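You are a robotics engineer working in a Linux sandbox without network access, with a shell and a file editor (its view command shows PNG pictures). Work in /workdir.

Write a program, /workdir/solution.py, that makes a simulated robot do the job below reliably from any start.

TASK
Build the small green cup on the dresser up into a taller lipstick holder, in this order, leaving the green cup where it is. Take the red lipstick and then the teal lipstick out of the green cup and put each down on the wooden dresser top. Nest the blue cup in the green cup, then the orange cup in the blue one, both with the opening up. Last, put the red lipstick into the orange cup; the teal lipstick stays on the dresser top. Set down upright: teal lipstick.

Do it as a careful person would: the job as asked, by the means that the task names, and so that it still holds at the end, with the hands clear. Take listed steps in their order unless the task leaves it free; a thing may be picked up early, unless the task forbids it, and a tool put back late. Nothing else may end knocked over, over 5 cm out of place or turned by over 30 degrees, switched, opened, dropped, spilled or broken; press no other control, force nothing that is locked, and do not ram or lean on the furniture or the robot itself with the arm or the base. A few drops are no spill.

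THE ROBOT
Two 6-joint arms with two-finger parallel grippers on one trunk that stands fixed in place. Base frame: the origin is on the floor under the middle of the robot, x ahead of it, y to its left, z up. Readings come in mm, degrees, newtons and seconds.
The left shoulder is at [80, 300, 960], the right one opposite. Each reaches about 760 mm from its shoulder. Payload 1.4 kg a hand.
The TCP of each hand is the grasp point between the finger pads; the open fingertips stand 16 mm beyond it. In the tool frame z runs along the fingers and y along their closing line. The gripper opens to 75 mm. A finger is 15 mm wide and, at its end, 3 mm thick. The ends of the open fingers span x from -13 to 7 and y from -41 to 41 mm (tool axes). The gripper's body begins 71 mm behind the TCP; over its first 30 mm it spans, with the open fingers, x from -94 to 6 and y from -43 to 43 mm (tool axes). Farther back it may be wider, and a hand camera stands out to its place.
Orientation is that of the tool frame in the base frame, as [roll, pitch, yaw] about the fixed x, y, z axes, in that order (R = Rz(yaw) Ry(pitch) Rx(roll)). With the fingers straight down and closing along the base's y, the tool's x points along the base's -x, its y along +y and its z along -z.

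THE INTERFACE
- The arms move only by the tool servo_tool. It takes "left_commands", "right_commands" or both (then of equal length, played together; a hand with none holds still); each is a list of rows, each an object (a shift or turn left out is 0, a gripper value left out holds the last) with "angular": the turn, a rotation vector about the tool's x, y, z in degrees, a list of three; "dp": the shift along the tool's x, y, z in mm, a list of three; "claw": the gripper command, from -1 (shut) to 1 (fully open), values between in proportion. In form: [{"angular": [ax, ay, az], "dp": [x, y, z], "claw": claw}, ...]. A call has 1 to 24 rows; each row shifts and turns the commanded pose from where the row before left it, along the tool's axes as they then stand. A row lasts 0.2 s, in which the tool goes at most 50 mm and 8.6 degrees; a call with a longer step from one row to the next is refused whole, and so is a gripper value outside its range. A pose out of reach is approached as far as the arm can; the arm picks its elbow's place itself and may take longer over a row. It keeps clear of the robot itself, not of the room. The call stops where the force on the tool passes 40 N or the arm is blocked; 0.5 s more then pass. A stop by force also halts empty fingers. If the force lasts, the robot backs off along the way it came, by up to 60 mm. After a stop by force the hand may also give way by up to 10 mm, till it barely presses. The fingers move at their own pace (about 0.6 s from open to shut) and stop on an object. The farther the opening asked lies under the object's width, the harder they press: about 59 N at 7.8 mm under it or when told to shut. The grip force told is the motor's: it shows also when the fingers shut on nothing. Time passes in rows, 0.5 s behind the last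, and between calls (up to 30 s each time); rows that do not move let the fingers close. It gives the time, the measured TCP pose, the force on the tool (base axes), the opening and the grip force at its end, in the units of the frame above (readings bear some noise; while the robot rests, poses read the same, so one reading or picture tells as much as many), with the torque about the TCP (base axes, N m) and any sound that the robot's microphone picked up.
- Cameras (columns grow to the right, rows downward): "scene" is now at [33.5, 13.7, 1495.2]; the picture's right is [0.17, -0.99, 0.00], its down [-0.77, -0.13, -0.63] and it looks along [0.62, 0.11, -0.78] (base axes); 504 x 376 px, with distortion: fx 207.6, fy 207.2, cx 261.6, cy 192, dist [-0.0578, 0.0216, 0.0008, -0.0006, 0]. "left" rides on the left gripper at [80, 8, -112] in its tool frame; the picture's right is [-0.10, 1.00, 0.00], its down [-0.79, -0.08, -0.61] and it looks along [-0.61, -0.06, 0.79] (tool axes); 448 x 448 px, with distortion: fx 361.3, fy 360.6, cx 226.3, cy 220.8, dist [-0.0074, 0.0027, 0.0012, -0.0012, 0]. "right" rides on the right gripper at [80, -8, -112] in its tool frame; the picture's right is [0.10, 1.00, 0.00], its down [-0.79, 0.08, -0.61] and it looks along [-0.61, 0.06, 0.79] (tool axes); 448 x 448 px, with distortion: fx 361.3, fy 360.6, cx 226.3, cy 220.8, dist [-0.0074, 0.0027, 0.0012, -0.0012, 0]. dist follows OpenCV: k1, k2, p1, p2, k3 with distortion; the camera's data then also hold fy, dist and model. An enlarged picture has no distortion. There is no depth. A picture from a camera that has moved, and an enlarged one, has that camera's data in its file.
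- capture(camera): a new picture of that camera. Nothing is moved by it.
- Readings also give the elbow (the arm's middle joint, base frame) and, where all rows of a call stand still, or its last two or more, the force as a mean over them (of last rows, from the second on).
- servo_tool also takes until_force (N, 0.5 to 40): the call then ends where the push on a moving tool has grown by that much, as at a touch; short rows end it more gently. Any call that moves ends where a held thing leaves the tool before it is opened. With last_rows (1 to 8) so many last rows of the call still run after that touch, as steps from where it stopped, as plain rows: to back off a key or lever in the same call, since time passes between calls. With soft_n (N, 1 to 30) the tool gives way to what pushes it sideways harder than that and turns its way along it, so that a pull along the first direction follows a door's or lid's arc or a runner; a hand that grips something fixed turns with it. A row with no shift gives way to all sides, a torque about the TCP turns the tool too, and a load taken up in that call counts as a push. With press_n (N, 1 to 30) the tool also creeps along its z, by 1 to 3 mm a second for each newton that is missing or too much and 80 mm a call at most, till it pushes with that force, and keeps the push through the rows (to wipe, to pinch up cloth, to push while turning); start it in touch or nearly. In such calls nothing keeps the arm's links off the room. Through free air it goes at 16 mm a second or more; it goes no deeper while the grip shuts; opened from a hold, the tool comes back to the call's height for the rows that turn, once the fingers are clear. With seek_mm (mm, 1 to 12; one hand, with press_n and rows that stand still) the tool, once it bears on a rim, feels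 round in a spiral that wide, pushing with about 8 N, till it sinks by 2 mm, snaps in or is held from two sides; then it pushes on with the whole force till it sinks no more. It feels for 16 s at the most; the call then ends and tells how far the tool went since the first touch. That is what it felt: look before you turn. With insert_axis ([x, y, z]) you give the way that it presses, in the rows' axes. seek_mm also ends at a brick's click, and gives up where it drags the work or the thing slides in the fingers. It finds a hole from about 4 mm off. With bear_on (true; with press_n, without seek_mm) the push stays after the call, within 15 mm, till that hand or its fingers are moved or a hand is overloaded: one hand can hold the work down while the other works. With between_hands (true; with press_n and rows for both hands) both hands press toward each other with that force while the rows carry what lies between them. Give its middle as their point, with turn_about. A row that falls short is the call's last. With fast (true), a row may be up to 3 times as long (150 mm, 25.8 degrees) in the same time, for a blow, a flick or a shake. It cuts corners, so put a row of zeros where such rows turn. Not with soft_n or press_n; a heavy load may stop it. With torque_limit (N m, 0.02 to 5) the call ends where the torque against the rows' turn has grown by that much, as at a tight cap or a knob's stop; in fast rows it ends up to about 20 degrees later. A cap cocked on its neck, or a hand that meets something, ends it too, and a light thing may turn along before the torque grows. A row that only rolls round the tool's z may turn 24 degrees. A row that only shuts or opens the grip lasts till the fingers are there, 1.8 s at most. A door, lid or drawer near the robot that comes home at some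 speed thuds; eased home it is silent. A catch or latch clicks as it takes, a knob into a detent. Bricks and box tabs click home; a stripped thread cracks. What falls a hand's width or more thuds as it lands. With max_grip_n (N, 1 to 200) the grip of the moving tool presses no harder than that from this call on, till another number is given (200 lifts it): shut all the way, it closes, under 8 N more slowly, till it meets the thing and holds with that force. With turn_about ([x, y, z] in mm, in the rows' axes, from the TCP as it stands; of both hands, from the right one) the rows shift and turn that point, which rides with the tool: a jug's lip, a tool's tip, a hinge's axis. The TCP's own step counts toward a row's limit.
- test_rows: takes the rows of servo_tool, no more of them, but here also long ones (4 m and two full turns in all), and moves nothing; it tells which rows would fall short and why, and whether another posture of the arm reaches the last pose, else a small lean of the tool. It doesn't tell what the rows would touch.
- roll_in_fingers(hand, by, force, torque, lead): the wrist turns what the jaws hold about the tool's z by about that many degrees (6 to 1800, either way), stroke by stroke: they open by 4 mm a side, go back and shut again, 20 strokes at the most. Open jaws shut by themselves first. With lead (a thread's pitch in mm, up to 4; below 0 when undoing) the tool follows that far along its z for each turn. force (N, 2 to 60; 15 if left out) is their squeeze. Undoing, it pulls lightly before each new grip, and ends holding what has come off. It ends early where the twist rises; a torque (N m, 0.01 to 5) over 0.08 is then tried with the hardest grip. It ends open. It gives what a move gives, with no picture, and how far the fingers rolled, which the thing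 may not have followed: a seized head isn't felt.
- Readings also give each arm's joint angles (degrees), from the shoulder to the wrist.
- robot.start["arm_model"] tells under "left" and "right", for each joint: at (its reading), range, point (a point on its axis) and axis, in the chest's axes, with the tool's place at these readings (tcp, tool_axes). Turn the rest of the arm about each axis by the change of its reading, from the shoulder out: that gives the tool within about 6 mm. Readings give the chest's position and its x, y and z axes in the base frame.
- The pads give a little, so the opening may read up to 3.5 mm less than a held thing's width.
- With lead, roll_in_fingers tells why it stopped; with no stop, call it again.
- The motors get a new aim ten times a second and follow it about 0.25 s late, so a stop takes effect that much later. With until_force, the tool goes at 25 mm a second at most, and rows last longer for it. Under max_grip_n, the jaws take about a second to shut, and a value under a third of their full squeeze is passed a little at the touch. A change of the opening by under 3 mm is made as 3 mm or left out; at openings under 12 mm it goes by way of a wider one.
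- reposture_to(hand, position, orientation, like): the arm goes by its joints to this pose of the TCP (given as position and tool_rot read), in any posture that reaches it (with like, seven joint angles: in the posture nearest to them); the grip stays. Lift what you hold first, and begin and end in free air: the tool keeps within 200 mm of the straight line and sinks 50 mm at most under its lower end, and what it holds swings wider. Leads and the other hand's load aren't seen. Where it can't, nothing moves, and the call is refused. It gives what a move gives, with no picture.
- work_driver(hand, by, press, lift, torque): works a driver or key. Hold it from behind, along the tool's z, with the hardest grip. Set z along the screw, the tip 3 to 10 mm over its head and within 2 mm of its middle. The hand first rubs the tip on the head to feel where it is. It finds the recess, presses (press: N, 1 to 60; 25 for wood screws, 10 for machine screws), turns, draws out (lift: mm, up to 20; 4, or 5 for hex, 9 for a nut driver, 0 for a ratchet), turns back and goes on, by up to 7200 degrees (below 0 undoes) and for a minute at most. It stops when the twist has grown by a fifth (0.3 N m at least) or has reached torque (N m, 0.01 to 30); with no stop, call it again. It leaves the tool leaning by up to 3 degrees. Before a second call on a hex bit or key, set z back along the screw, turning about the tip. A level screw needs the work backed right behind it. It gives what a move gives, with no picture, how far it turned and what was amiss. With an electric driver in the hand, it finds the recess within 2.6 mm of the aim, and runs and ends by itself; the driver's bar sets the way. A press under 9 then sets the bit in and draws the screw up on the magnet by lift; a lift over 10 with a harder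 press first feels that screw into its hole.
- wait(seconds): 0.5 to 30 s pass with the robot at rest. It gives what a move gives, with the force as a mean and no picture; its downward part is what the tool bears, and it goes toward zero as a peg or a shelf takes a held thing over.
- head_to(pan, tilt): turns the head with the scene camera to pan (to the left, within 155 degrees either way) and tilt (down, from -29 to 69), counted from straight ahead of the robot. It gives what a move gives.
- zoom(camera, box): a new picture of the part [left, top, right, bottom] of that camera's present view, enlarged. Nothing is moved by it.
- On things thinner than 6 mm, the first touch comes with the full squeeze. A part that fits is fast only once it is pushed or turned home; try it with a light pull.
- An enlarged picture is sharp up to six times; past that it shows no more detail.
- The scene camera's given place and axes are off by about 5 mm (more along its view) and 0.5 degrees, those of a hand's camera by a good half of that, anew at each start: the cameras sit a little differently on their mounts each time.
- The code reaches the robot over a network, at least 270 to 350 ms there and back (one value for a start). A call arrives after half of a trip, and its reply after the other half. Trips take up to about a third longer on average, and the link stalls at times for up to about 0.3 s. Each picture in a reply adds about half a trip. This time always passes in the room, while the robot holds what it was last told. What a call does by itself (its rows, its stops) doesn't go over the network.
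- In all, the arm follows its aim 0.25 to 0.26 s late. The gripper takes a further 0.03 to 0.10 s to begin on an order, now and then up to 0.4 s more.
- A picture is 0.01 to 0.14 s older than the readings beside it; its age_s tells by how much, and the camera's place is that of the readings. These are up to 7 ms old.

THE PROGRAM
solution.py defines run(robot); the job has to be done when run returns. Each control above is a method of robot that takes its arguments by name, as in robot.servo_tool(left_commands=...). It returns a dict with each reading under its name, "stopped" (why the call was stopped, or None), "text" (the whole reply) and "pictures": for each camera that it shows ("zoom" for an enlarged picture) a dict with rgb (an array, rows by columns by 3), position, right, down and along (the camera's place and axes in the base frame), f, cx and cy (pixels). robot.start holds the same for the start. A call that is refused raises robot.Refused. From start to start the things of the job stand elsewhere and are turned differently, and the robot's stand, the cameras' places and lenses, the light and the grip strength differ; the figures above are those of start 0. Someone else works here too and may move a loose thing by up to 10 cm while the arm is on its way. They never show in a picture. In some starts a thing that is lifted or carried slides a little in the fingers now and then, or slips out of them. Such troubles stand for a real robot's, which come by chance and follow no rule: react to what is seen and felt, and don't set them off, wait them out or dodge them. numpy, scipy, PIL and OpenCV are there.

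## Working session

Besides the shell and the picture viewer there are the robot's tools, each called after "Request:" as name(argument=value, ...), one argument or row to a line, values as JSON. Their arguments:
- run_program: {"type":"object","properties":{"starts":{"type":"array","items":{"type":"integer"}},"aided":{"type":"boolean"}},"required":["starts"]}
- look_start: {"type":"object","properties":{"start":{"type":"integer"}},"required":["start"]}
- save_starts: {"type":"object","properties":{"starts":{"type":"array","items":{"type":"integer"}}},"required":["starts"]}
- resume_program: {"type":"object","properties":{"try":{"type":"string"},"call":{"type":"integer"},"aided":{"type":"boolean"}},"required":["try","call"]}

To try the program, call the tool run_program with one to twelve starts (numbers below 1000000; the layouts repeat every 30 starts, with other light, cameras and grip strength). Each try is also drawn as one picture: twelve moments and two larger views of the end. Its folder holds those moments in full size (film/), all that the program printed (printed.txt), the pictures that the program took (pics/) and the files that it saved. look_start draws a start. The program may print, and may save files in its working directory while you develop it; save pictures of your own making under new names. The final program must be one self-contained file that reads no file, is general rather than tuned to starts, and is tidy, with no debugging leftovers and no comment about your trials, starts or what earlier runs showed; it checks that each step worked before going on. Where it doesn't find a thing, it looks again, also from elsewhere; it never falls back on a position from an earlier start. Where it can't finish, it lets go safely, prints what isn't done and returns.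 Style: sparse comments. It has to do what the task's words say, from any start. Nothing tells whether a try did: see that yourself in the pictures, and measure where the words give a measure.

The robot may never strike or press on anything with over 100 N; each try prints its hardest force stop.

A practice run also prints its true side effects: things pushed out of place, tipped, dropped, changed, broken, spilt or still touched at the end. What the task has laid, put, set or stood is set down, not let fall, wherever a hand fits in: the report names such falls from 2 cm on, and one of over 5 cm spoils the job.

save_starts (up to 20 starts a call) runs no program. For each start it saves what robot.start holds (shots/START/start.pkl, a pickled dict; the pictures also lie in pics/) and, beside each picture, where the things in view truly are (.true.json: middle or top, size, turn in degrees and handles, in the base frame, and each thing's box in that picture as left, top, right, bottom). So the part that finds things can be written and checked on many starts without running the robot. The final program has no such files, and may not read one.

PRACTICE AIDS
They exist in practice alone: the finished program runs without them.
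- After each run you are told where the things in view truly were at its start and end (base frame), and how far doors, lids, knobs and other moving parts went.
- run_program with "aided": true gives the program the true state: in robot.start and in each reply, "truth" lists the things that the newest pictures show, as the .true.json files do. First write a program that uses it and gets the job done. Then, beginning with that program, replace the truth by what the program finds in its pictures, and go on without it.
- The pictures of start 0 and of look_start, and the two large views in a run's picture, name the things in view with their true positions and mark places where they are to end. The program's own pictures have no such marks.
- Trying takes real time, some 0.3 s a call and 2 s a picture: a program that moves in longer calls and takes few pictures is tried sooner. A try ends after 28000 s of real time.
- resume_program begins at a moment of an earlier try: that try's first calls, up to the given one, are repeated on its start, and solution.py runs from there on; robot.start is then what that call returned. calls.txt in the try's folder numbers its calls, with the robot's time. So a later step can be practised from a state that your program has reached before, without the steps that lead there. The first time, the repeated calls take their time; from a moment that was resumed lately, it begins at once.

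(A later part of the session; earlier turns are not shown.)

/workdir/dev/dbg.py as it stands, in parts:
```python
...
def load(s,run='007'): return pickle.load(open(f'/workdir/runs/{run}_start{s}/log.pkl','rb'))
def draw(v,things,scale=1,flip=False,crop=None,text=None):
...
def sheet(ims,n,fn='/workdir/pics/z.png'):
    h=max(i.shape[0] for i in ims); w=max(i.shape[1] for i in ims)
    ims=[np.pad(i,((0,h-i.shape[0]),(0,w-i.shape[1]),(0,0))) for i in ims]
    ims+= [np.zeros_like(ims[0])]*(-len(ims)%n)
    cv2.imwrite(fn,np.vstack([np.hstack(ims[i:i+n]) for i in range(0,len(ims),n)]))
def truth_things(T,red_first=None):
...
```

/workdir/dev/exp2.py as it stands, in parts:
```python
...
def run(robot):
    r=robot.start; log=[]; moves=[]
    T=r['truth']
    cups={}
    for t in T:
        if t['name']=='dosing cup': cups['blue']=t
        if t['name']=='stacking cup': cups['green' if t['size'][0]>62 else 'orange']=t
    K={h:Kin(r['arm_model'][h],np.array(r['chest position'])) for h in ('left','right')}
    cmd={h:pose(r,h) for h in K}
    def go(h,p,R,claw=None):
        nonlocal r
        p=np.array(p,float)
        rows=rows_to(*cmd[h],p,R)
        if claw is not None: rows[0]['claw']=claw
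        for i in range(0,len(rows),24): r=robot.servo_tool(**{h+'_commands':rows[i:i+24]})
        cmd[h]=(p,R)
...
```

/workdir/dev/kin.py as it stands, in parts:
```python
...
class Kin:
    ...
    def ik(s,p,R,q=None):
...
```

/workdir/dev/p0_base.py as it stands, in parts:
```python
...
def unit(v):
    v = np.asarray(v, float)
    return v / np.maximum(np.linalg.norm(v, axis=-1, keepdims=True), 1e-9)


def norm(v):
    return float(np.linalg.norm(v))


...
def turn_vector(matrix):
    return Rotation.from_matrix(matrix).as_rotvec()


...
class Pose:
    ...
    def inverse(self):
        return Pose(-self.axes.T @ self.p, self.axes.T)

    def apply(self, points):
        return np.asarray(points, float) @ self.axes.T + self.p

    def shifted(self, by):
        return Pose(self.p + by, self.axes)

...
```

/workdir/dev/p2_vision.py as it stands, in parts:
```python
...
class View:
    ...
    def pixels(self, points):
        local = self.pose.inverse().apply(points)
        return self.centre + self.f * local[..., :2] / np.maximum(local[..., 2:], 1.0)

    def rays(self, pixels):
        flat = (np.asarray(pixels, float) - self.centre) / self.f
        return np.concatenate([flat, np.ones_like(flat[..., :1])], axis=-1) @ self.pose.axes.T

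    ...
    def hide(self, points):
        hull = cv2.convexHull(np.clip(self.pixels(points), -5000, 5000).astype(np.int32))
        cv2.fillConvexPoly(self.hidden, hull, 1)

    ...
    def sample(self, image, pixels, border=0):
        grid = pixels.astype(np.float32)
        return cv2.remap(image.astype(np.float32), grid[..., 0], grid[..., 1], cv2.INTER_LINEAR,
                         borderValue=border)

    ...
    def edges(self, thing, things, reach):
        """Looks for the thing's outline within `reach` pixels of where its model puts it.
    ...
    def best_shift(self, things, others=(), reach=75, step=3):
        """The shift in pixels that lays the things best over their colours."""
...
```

View /workdir/pics/z.png

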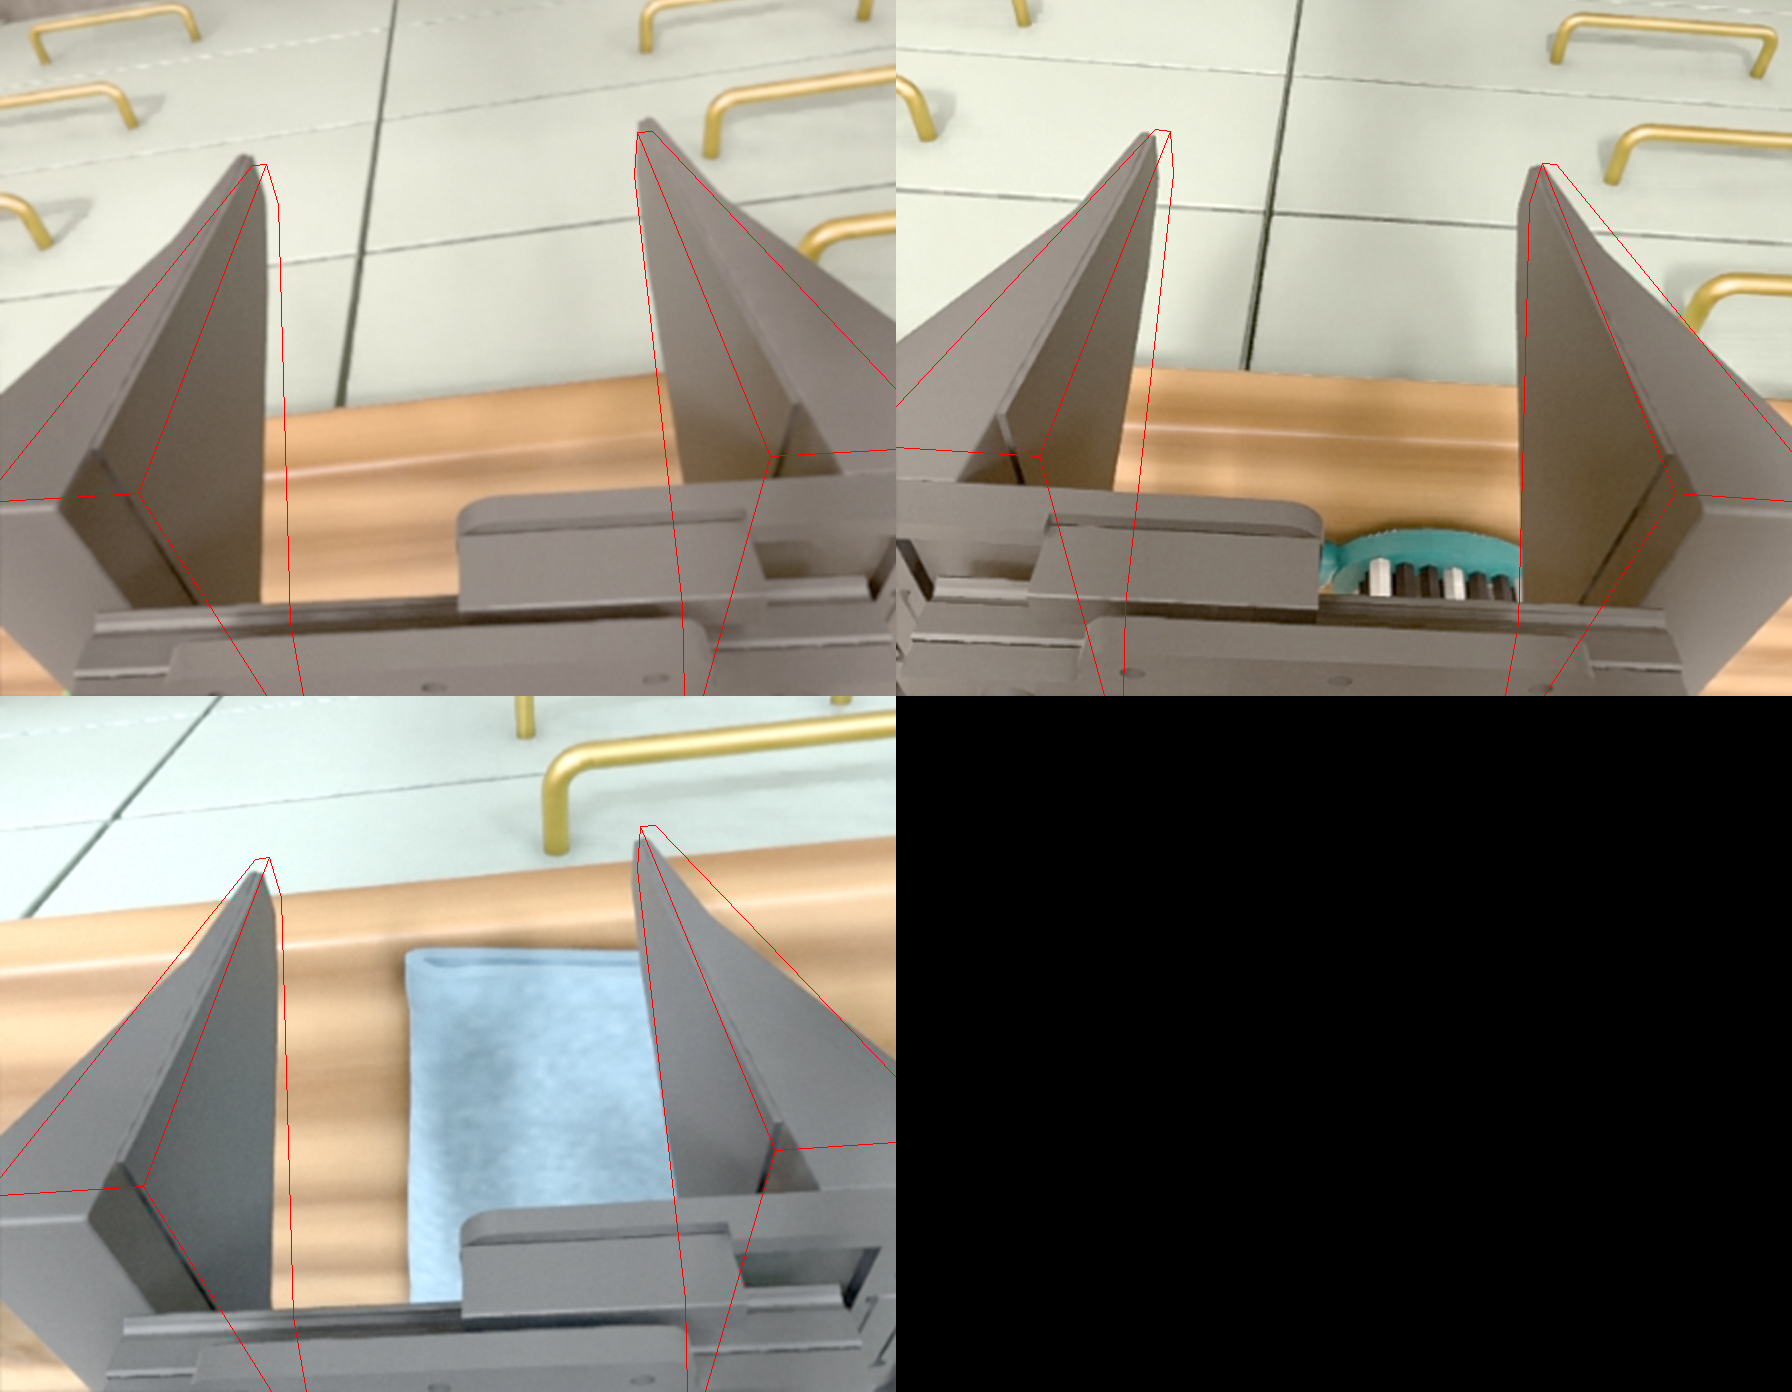

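```bash
cd /workdir/dev; cat > t4.py <<'E'
from dbg import *
def read_pose(r,h): return Pose(r[h+'_position'],Rotation.from_euler('xyz',r[h+'_tool_rot'],degrees=True).as_matrix())
for s in (0,14):
    log,T,moves,st=load(s)
    for tag,h,pose,op,c in log:
        if h!='scene': print(h,(Pose(*pose).inverse()@View(c).pose).p.round(2),op,end=' | ')
    print()
res={'left':[],'right':[]}; ims=[]
for s in range(30):
  d=pickle.load(open(f'/workdir/shots/{s}/start.pkl','rb'))
  for i in ('left','right'):
    v=View(d['pictures'][i]); hand=read_pose(d,i)
    cam=hand.inverse()@v.pose; v.pose=cam
    o=d[i+'_opening']/2; out=[]
    for sg in (-1,1):
        u=v.pixels(np.array([7,sg*(o+1.5),16.]))
        patch=cv2.getRectSubPix(v.rgb,(50,50),tuple(map(float,np.round(u))))
        ims.append(cv2.resize(patch[...,::-1],None,fx=2,fy=2,interpolation=cv2.INTER_CUBIC))
    res[i].append(np.r_[cam.p,v.f,v.centre])
for i in res: print(i,np.mean(res[i],0).round(2),np.std(res[i],0).round(2))
sheet(ims,16)
E
python3 t4.py
```

```text
left [  80.83    8.04 -111.16] 74.9 | left [  82.23    7.75 -110.47] 74.9 | left [  81.77    8.53 -110.11] 74.9 | left [  79.98    8.21 -111.09] 41.0 | right [  76.16   -8.62 -113.55] 74.9 | right [  85.92   -9.21 -109.18] 74.9 | right [  81.9    -8.79 -111.49] 74.9 | right [  81.2    -8.56 -111.73] 41.0 | 
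left [  81.26    7.48 -109.78] 75.0 | left [  78.07    7.59 -111.53] 75.0 | left [  81.44    6.83 -110.86] 75.0 | left [  81.03    7.44 -111.11] 41.0 | right [  79.92   -7.46 -109.7 ] 75.0 | right [  81.9    -7.13 -109.43] 75.0 | right [  80.47   -6.85 -110.43] 75.0 | right [  80.65   -6.91 -110.49] 41.0 | 
left [  80.13    7.78 -110.57  361.3   360.6   226.3   220.8 ] [0.33 0.29 0.24 0.   0.   0.   0.  ]
right [  79.91   -7.86 -110.58  361.3   360.6   226.3   220.8 ] [0.69 0.72 0.24 0.   0.   0.   0.  ]
```

View /workdir/pics/z.png

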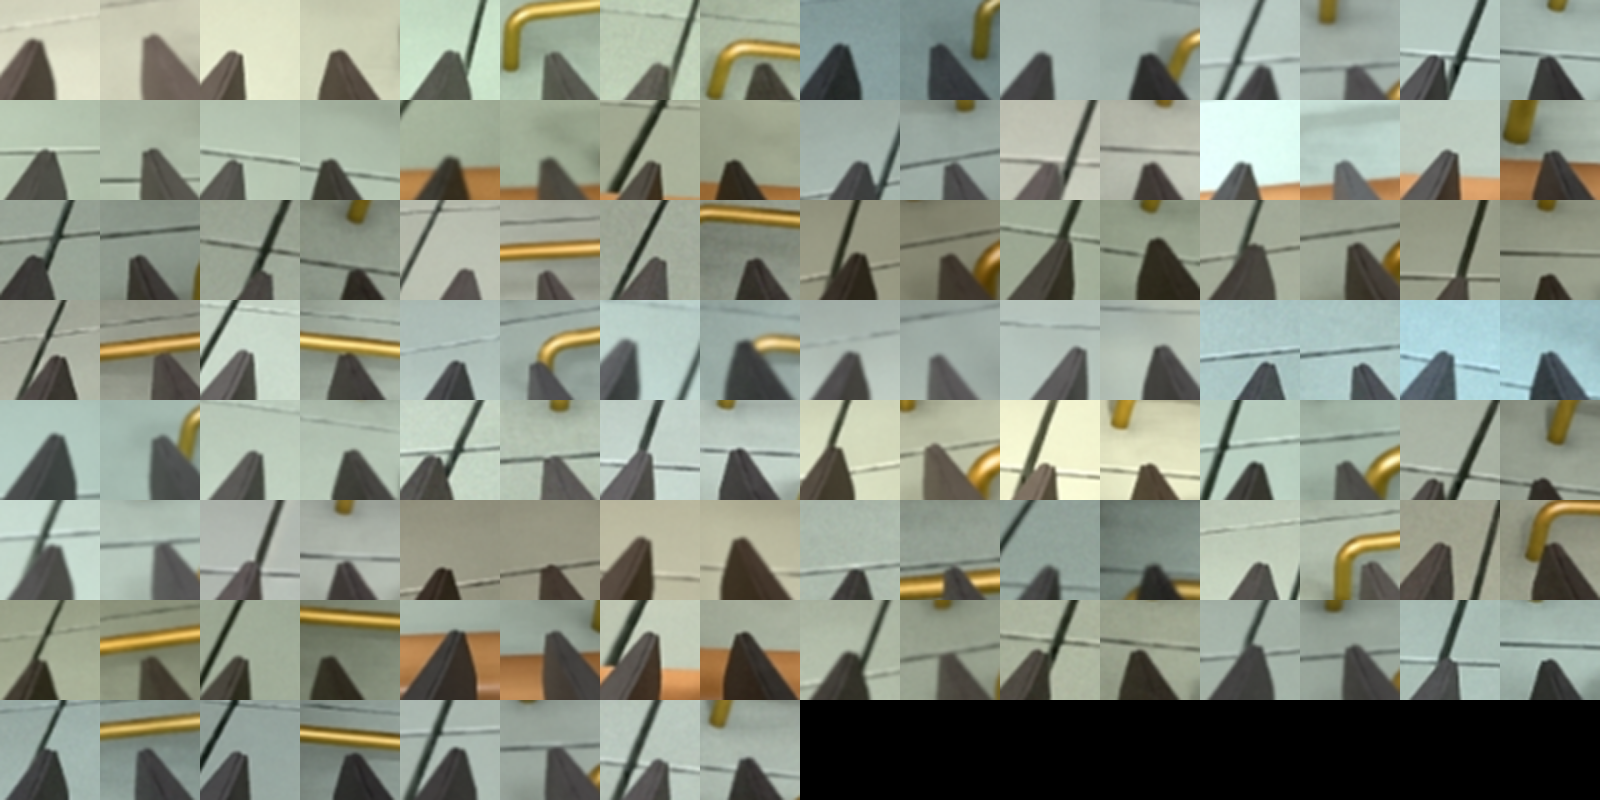

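```bash
cd /workdir/dev; cat > t5.py <<'E'
from dbg import *
from scipy.optimize import minimize
def read_pose(r,h): return Pose(r[h+'_position'],Rotation.from_euler('xyz',r[h+'_tool_rot'],degrees=True).as_matrix())
V=[]
for s in range(30):
  d=pickle.load(open(f'/workdir/shots/{s}/start.pkl','rb'))
  for i in ('left','right'):
    v=View(d['pictures'][i]); v.pose=read_pose(d,i).inverse()@v.pose; V.append((v,d[i+'_opening']/2,i))
def outline(par,o,sg):
    a=par
    P=np.array([(-25,a[0],-8),(a[1],a[2],16),(7,a[3],a[4]),(7,a[5],a[4]),(7,a[6],-8)])
    P=np.vstack([np.linspace(p,q,n,endpoint=False)+(q-p)/n/2 for p,q,n in zip(P,P[1:],(14,8,5,16))])
    return (P+[0,o,0])*[1,sg,1]
def nrm(u,sg):
    t=unit(np.gradient(u,axis=0)); return t[:,::-1]*[1,-1]*sg
def score(v,u,n,sh):
    L=v.lab[...,0]
    return np.clip(v.sample(L,u+n*1.2+sh[:,None])-v.sample(L,u-n*1.2+sh[:,None]),-5,25).mean(1)
par=np.array([0.5,-3,0,0,16,3,9.])
G=np.stack(np.meshgrid(*[np.arange(-18,18.1,.5)]*2),-1).reshape(-1,2)
for it in range(4):
    T=[]
    for v,o,i in V:
        A=[];b=[]
        for sg in (-1,1):
            P=outline(par,o,sg); u=v.pixels(P); n=nrm(u,sg)
            sc=score(v,u,n,G); sh=G[sc.argmax()]
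            c=P[22]; A.append(np.stack([(v.pixels(c+e*.1)-v.pixels(c))/.1 for e in np.eye(3)],1)); b.append(sh)
        t,res,_,_=np.linalg.lstsq(np.vstack(A),np.concatenate(b),rcond=None); T.append(np.r_[t,np.sqrt(res),sc.max()])
    T=np.array(T); print(T[0::2].mean(0).round(2),T[1::2].mean(0).round(2),T.std(0).round(2),T.max(0).round(1),T.min(0).round(1))
    def cost(p):
        c=0
        for (v,o,i),t in zip(V,T):
            for sg in (-1,1):
                u=v.pixels(outline(p,o,sg)+t[:3]); c-=score(v,u,nrm(u,sg),np.zeros((1,2)))[0]
        return c/120
    r=minimize(cost,par,method='Powell',options={'maxfev':250,'xtol':.05}); par=r.x; print(par.round(2),r.fun)
ims=[]
for (v,o,i),t in list(zip(V,T))[:12]:
    for sg in (-1,1):
        u=v.pixels(outline(par,o,sg)+t[:3]); im=cv2.resize(v.rgb[...,::-1],None,fx=3,fy=3,interpolation=cv2.INTER_CUBIC)
        for q in u: cv2.circle(im,tuple((q*3+1.5).astype(int)),1,(0,0,255),-1)
        ims.append(cv2.getRectSubPix(im,(200,260),tuple(map(float,np.round(u.mean(0)*3+[0,10])))))
sheet(ims,8)
E
python3 t5.py
```

```text
[-1.98  0.03  0.59  0.71 18.93] [-2.4  -0.21  0.61  0.87 21.17] [2.66 1.62 2.56 0.88 2.01] [ 4.1  4.   5.6  4.4 23.9] [-8.5 -3.  -5.7  0.  15.7]
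[ 0.66 -4.04  0.1   0.38 16.76  3.44  7.82] -22.793476
[-1.93 -0.04  0.47  0.48 22.31] [-2.22 -0.21  0.32  0.47 23.99] [2.75 1.66 2.66 0.48 1.66] [ 4.5  4.2  6.1  2.6 25. ] [-8.6 -3.1 -5.9  0.  19.3]
[ 0.65 -3.9   0.1   0.43 16.89  3.32  7.86] -23.433321
[-1.94 -0.05  0.45  0.47 22.39] [-2.21 -0.2   0.22  0.41 24.02] [2.76 1.67 2.7  0.3  1.6 ] [ 4.5  4.2  6.1  1.3 25. ] [-8.6 -3.1 -5.9  0.  19.4]
[ 0.64 -3.75  0.1   0.43 16.99  3.33  7.83] -23.48194
[-1.97 -0.05  0.43  0.48 22.47] [-2.23 -0.21  0.18  0.42 24.06] [2.74 1.67 2.69 0.28 1.56] [ 4.5  4.3  5.7  1.3 25. ] [-8.6 -3.1 -5.9  0.  19.5]
[ 0.63 -3.71  0.09  0.43 17.05  3.33  7.83] -23.48541
```

View /workdir/pics/z.png

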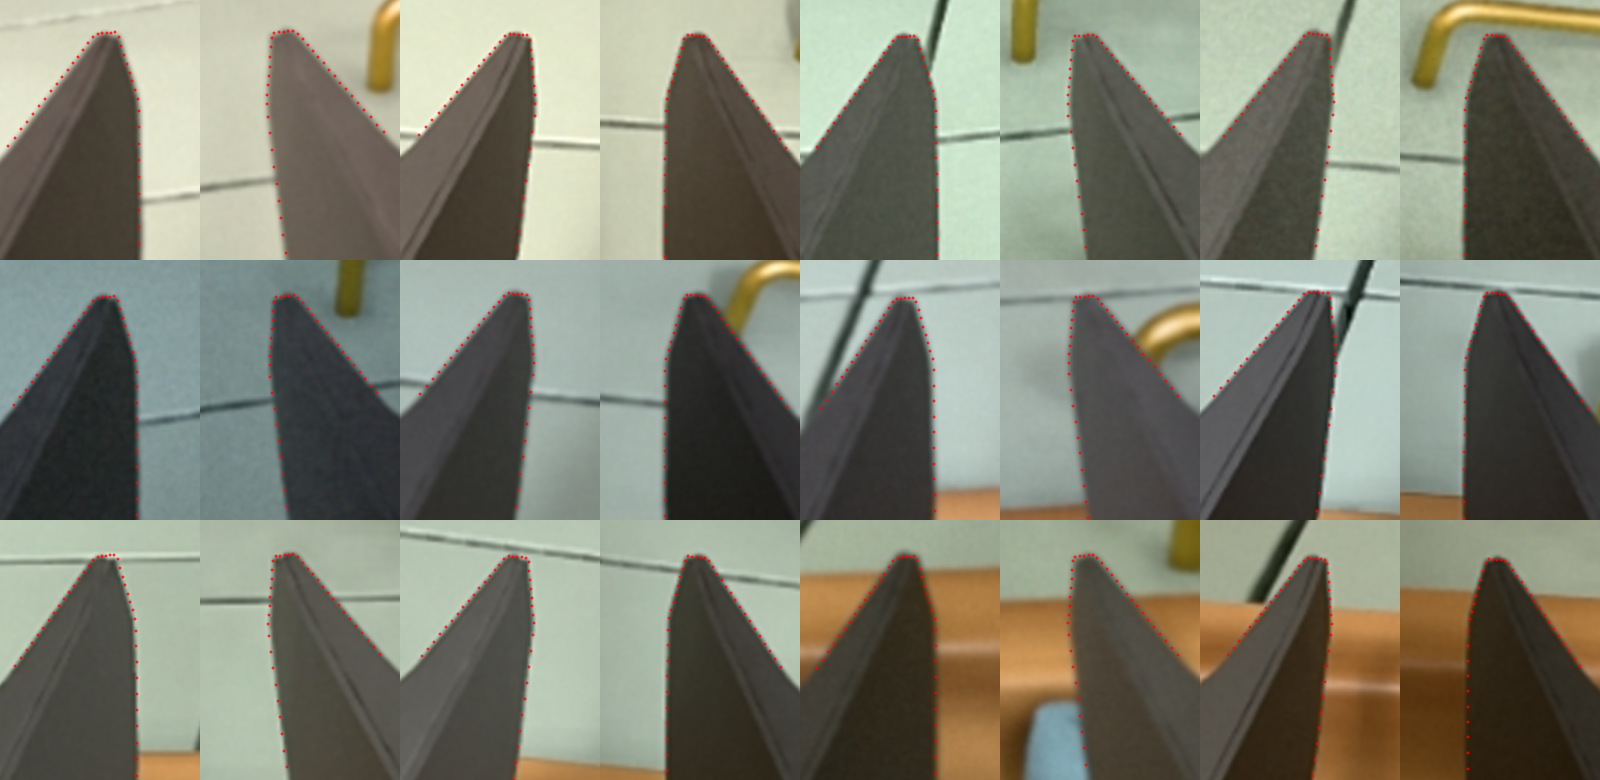

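```bash
cd /workdir/dev; cat > p3_hand.py <<'E'
# A finger's edge as the hand camera sees it and its corners, in tool axes, y counted from its pad.
FINGER_EDGE = np.array([(-27, 0.6, -7.7), (-5.8, 0.1, 16.3), (4.9, 0.4, 17.3), (4.9, 3.3, 17.3), (4.9, 7.8, -7.7)])
FINGER_CORNERS = np.array([(-7, -0.5, 17.5), (6, -0.5, 18), (6, 4, 18), (-7, 4, 17.5), (6, 3, -62), (6, 28, -62),
                           (-80, 2, -62), (-80, 28, -62)])
BODY_CORNERS = np.array([(x, y, z) for x in (-94, 4) for y in (-60, 60) for z in (-100, -60)])


def fingers_at(points, opening):
    return [(points + [0, opening / 2, 0]) * [1, side, 1] for side in (-1, 1)]


def true_mount(view, mount, opening):
    """Corrects the camera's place on the hand by where the fingertips appear; None if they are not clear."""
    view.pose = mount
    edge = np.vstack([a + (b - a) * (np.arange(n)[:, None] + 0.5) / n
                      for a, b, n in zip(FINGER_EDGE, FINGER_EDGE[1:], (14, 8, 5, 16))])
    span = np.arange(-22, 22.1, 0.5)
    shifts = np.stack(np.meshgrid(span, span), axis=-1).reshape(-1, 1, 2)
    slopes, found = [], []
    for side, points in zip((-1, 1), fingers_at(edge, opening)):
        here = view.pixels(points)
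        normal = unit(np.gradient(here, axis=0))[:, ::-1] * [side, -side]
        outer, inner = (view.sample(view.lab[..., 0], here + k * normal + shifts) for k in (1.2, -1.2))
        score = np.clip(outer - inner, -5, 25).mean(axis=1)
        if score.max() < 9:
            return None
        found.append(shifts[score.argmax(), 0])
        slopes.append((view.pixels(points[22] + np.eye(3)) - here[22]).T)
    offset = np.linalg.lstsq(np.vstack(slopes), np.concatenate(found), rcond=None)[0]
    if norm(np.vstack(slopes) @ offset - np.concatenate(found)) > 3:
        return None
    return mount.shifted(-offset)


def read_pose(reply, side):
    return Pose(reply[f"{side}_position"],
                Rotation.from_euler("xyz", reply[f"{side}_tool_rot"], degrees=True).as_matrix())


E
cat > t6.py <<'E'
from dbg import *
from kin import Kin
import sys
par={'green':[26.5,33,50,2.5,1.5],'blue':[25,30,59,2.5,1.5],'orange':[23,29,50,2.5,1.5]}
def prof(foot,rim,height,wall,ch): return [(0, 0), (foot - ch, 0), (foot, ch), (rim, height - 0.5), (rim - 0.5, height),(rim - wall, height), (foot - wall, wall), (0, wall)]
logs={s:load(s) for s in (0,5,14,23)}
data=[]
for s in logs:
    log,T,moves,st=logs[s]
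    M={}
    for h in ('left','right'):
        v=View(st['pictures'][h]); m0=read_pose(st,h).inverse()@v.pose; M[h]=(m0,true_mount(v,m0,st[h+'_opening']))
    for tag,h,pose,op,c in log[5:]:
        v=View(c); read=v.pose@M[h][0].inverse()
        v.pose=M[h][1]
        for P in fingers_at(FINGER_CORNERS,op)+[BODY_CORNERS]: v.hide(P)
        data.append((s,tag,h,v,read,M[h][1],T,Kin(st['arm_model'][h],np.array(st['chest position']))))
N=4
for it in range(N):
  for k in par: PROFILES[k]=prof(*par[k])
  A={k:np.zeros((5,5)) for k in par}; B={k:np.zeros(5) for k in par}; ims=[]
  for s,tag,h,v,read,mount,T,K in data:
    th=truth_things(T); k=tag.split()[0]
    for t in th.values(): t.doubt=np.diag([.3,.3,.1,.001,.001,.001])**2
    v.pose=read@mount
    L=[th[k]]+([th['red'],th['teal']] if k=='green' else [])
    O=[t for t in th.values() if t not in L]
    sh=v.best_shift(L,O)
    u=v.pixels(L[0].middle); d=v.pose.inverse().apply(L[0].middle)[2]
    v.pose=v.pose.shifted((v.rays(u)-v.rays(u+sh))*d)
    D=np.diag([15,15,15,.07,.07,.03])**2
    q=v.fit(L,O,pivot=read.p,doubt=D)
    vis=[t for t in O if t.name in CUPS and len(v.edges(t,L+O,3)[0])>50]
    if vis: q=v.fit(L+vis,[t for t in O if t not in vis],pivot=read.p,doubt=np.diag([15,15,15,.07,.07,.07])**2,reaches=(25,20,12,8,5,3,3,3))
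    true=v.pose@mount.inverse()
    if it==N-1:
        q0=K.ik(read.p,read.axes); q1=K.ik(true.p,true.axes,q0)
        print(s,h[0],f'{tag:12s}',len(vis),[round(float(a),2) for a,b in q],(true.p-read.p).round(1),np.degrees(turn_vector(true.axes@read.axes.T)).round(1),None if q0 is None else q0.round(0), None if q1 is None else (q1-q0).round(1))
    if 'low' in tag:
        t=L[0]
        P,n,f,w=v.edges(t,L+O,4)
        loc=P-t.middle; hh=loc@t.axis+t.height/2; rad=loc-np.outer(loc@t.axis,t.axis); r=np.linalg.norm(rad,axis=1); e=unit(rad)
        pull=np.stack([((v.pixels(P+0.01*d)-v.pixels(P))*n).sum(1)/0.01 for d in np.eye(3)],1)
        inner=(hh>t.height-1)&(r<t.radius-1.5); fr=hh/t.height
        pr=(pull*e).sum(1); ch=par[k][4]
        J=np.c_[pr*(1-fr),pr*fr,pull[:,2]*fr,-pr*inner,-pr*(hh<.1)+pull[:,2]*(abs(hh-ch)<.1),pull,np.cross(loc,pull)[:,:2]]
        m=((f-v.pixels(P))*n).sum(1); W=w/(1+(m/1.5)**2)
        H=J.T@(W[:,None]*J); g=J.T@(W*m)
        S=H[:5,5:]@np.linalg.inv(H[5:,5:])
        A[k]+=H[:5,:5]-S@H[5:,:5]; B[k]+=g[:5]-S@g[5:]
        ims.append(draw(v,L+vis,1,flip=True)[148:])
  for k in par: par[k]=par[k]+np.linalg.solve(A[k]+np.diag([0,1e6,0,0,30]),B[k])
  print({k:v.round(2).tolist() for k,v in par.items()})
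sheet(ims,4)
E
python3 t6.py
```

```text
{'green': [26.67, 33.0, 48.98, 2.8, 1.78], 'blue': [25.1, 30.0, 58.2, 3.08, 1.52], 'orange': [23.06, 29.0, 48.08, 3.44, 1.55]}
{'green': [26.77, 33.0, 48.98, 2.88, 2.06], 'blue': [25.1, 30.0, 58.15, 3.36, 1.54], 'orange': [23.08, 29.0, 48.08, 3.82, 1.59]}
{'green': [26.81, 33.0, 49.11, 2.91, 2.29], 'blue': [25.11, 30.0, 58.16, 3.54, 1.55], 'orange': [23.11, 29.0, 48.1, 4.01, 1.62]}
0 l blue high    0 [0.95] [-2.2 -0.2 -9.3] [ 2.9  1.7 -0.1] [ 3. 44. 39. 57. 90.  0.] [ 0.9  1.2 -0.8  1.4  2.7 -1.1]
0 l blue low     0 [0.81] [-1.9 -0.2 -8.8] [ 3.   1.9 -0. ] [ 3. 43. 61. 37. 90.  0.] [ 1.   1.8 -2.   2.3  2.9 -1.1]
0 l green high   0 [0.96, 0.89, 1.0] [ -2.1   1.1 -10.3] [4.  2.5 0.1] [16. 52. 22. 66. 90.  0.] None
0 l green low    0 [0.89, 0.5, 0.64] [2.2 1.2 0.4] [ 2.8 -1.   0.1] [16. 45. 55. 40. 90.  0.] [ 0.7  0.4 -0.7  0.1  2.8 -1.3]
0 r orange high  2 [0.43, 0.69, 0.89] [-0.2  6.1 10. ] [ 1.6 -3.2 -1.3] [26. 49. 26. 69. 90.  0.] [ 0.9 -6.  10.2 -7.7  1.3  1.7]
0 r orange low   2 [0.98, 0.43, 1.0] [-4.2  2.1 -1.5] [ 0.9 -1.1 -1.4] [26. 42. 60. 44. 90.  0.] [ 0.5 -2.4  4.9 -4.   0.8  1.7]
0 r green high   1 [0.0, 0.0, 0.0, 0.05] [ 1.6 -0.7  0.7] [ 0.1 -0.3 -0.4] [36. 41. 68.  0. 90.  0.] [-0.   0.1 -0.1 -0.3  0.4  0. ]
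0 r green low    1 [0.83, 0.5, 0.31, 0.63] [-7.   2.1  4.4] [ 1.2 -1.2 -0.8] [ 36.  48.  73. -12.  90.   0.] [ 0.8 -1.7  3.5 -3.5  1.4  0.7]
5 l blue high    2 [0.96, 0.94, 0.9] [-0.3  6.  -9. ] [-0.8  3.1  1.3] [26. 13. 84. 49. 90.  1.] [-1.5  1.5 -0.7  1.7 -1.8  0.9]
5 l blue low     1 [0.82, 0.92] [-0.8  7.  -8. ] [-1.1  2.9  1.1] [26. 14. 99. 31. 90.  1.] [-1.7  1.2 -0.5  1.5 -2.2  0.7]
5 l green high   1 [0.9, 0.76, 0.98, 0.81] [ 3.   6.4 -7.5] [0.9 3.7 1.2] [38. 30. 57. 57. 90.  0.] [-1.3  3.7 -5.4  5.2 -1.3  0.8]
5 l green low    1 [0.7, 0.64, 0.84, 0.98] [ 0.4  7.9 -6.6] [1.4 3.8 1.3] [38. 30. 76. 40. 90.  0.] [-1.1  2.7 -4.   5.2 -0.9  0.8]
5 r orange high  1 [0.99, 0.75] [ -0.7  -7.7 -12. ] [-0.5  4.6 -2.1] [21. 16. 80. 50. 90.  0.] [-1.2  3.3 -3.1  4.3 -0.5  1.3]
5 r orange low   1 [0.98, 0.73] [ -0.3  -7.2 -11.7] [-0.6  4.8 -2.3] [21. 16. 96. 32. 90.  0.] [-1.1  3.5 -3.8  4.9 -0.3  1.6]
5 r green high   1 [0.98, 0.73, 0.96, 0.78] [  3.   -9.1 -10.7] [-2.3  4.7 -1.8] [32. 20. 72. 53. 90.  0.] [-1.3  4.6 -6.   6.6 -0.1  0.6]
5 r green low    2 [0.84, 0.42, 0.59, 0.74, 0.99] [  1.9 -10.5 -11.7] [-1.9  4.5 -2. ] [32. 20. 89. 36. 90.  0.] [-1.4  3.5 -3.9  5.2 -0.3  0.8]
14 l blue high    0 [0.94] [ -8.4  -0.4 -14.3] [ 1.8  2.3 -0.1] [ 4. 53. 21. 76. 90.  0.] [ 0.7 -3.9 10.2 -3.9  1.7 -0.3]
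14 l blue low     0 [0.93] [ 6.8 -1.1  2.9] [ 1.7  0.5 -0. ] [ 4. 43. 58. 49. 90.  0.] [ 0.6  3.3 -6.5  3.9  1.7 -0.3]
14 l green high   0 [0.72, 1.0, 1.0] [ 7.7  2.  -7.5] [ 4.2  3.7 -0.6] [24. 36. 65. 21. 90.  2.] [ -0.1   6.9 -13.2  11.4   0.8  -2.3]
14 l green low    0 [0.99, 0.65, 0.51] [  2.1   4.4 -13.4] [ 3.3  0.8 -0.8] [24. 38. 79.  5. 90.  2.] [-0.   1.9 -1.4  1.6  0.8 -2.7]
14 r orange high  2 [0.93, 0.72, 0.99] [-2.8 -2.5 -7.8] [-0.5  2.  -5.4] [24. 31. 57. 57. 90.  0.] [ 0.4  1.1 -0.8  1.8  2.9  5.1]
14 r orange low   2 [0.99, 0.47, 0.99] [-2.6 -1.8 -7.4] [-0.5  2.2 -5.4] [24. 31. 75. 38. 90.  0.] [ 0.4  1.5 -1.5  2.3  2.9  5.1]
14 r green high   0 [0.0, 1.0, 0.81] [  2.   -5.3 -12.8] [ 2.8  2.5 -0.5] [27. 41. 64. 10. 90.  0.] [-1.3  0.6  1.2 -0.8 -2.3  3. ]
14 r green low    0 [0.97, 0.59, 0.64] [  1.1  -4.6 -12.9] [ 2.2  3.2 -0.6] [27. 46. 71. -3. 90.  0.] [-1.1  1.3 -0.8  1.3 -1.9  2.8]
23 l blue high    1 [0.98, 0.99] [-1.7  3.  -7.2] [ 1.3  2.1 -1.2] [ 5. 25. 68. 53. 90. -0.] [-0.1  1.6 -1.6  2.1  0.3 -1.7]
23 l blue low     1 [0.91, 0.99] [-1.1  2.5 -6.7] [ 1.3  2.3 -1. ] [ 5. 25. 84. 36. 90. -0.] [-0.   1.9 -2.3  2.8  0.3 -1.5]
23 l green high   0 [0.93, 1.0, 0.93] [ 4.2  2.3 -7.3] [3.7 3.1 0.1] [21. 39. 58. 28. 90.  0.] [  0.2   5.8 -11.    9.3   1.7  -1.6]
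23 l green low    0 [0.96, 0.68, 0.63] [  1.1   4.5 -11.6] [2.2 0.9 0.4] [21. 41. 70. 13. 90.  0.] [ 0.   1.4 -0.9  1.1  1.4 -1.2]
23 r orange high  1 [1.0, 0.93] [-3.3 -0.7  1.4] [ 2.5 -0.9 -1.2] [23. 39. 45. 61. 90.  1.] [-0.5 -4.   7.1 -5.  -1.2  1.7]
23 r orange low   1 [0.98, 0.93] [-2.  -0.6  1. ] [ 2.7 -0.4 -1.2] [23. 38. 66. 41. 90.  1.] [-0.6 -2.   3.7 -3.1 -1.6  1.9]
23 r green high   0 [0.0, 0.0, 0.0] [0. 0. 0.] [ 0. -0. -0.] [30. 40. 70. -1. 90.  0.] [0. 0. 0. 0. 0. 0.]
23 r green low    0 [0.88, 0.59, 0.6] [-4.1 -3.7  1.9] [ 2.4 -0.5  0.1] [ 30.  46.  76. -13.  90.   0.] [-0.5 -1.7  4.  -3.9 -1.2  1.6]
{'green': [26.85, 33.0, 49.25, 2.91, 2.5], 'blue': [25.11, 30.0, 58.17, 3.63, 1.56], 'orange': [23.12, 29.0, 48.11, 4.08, 1.65]}
```

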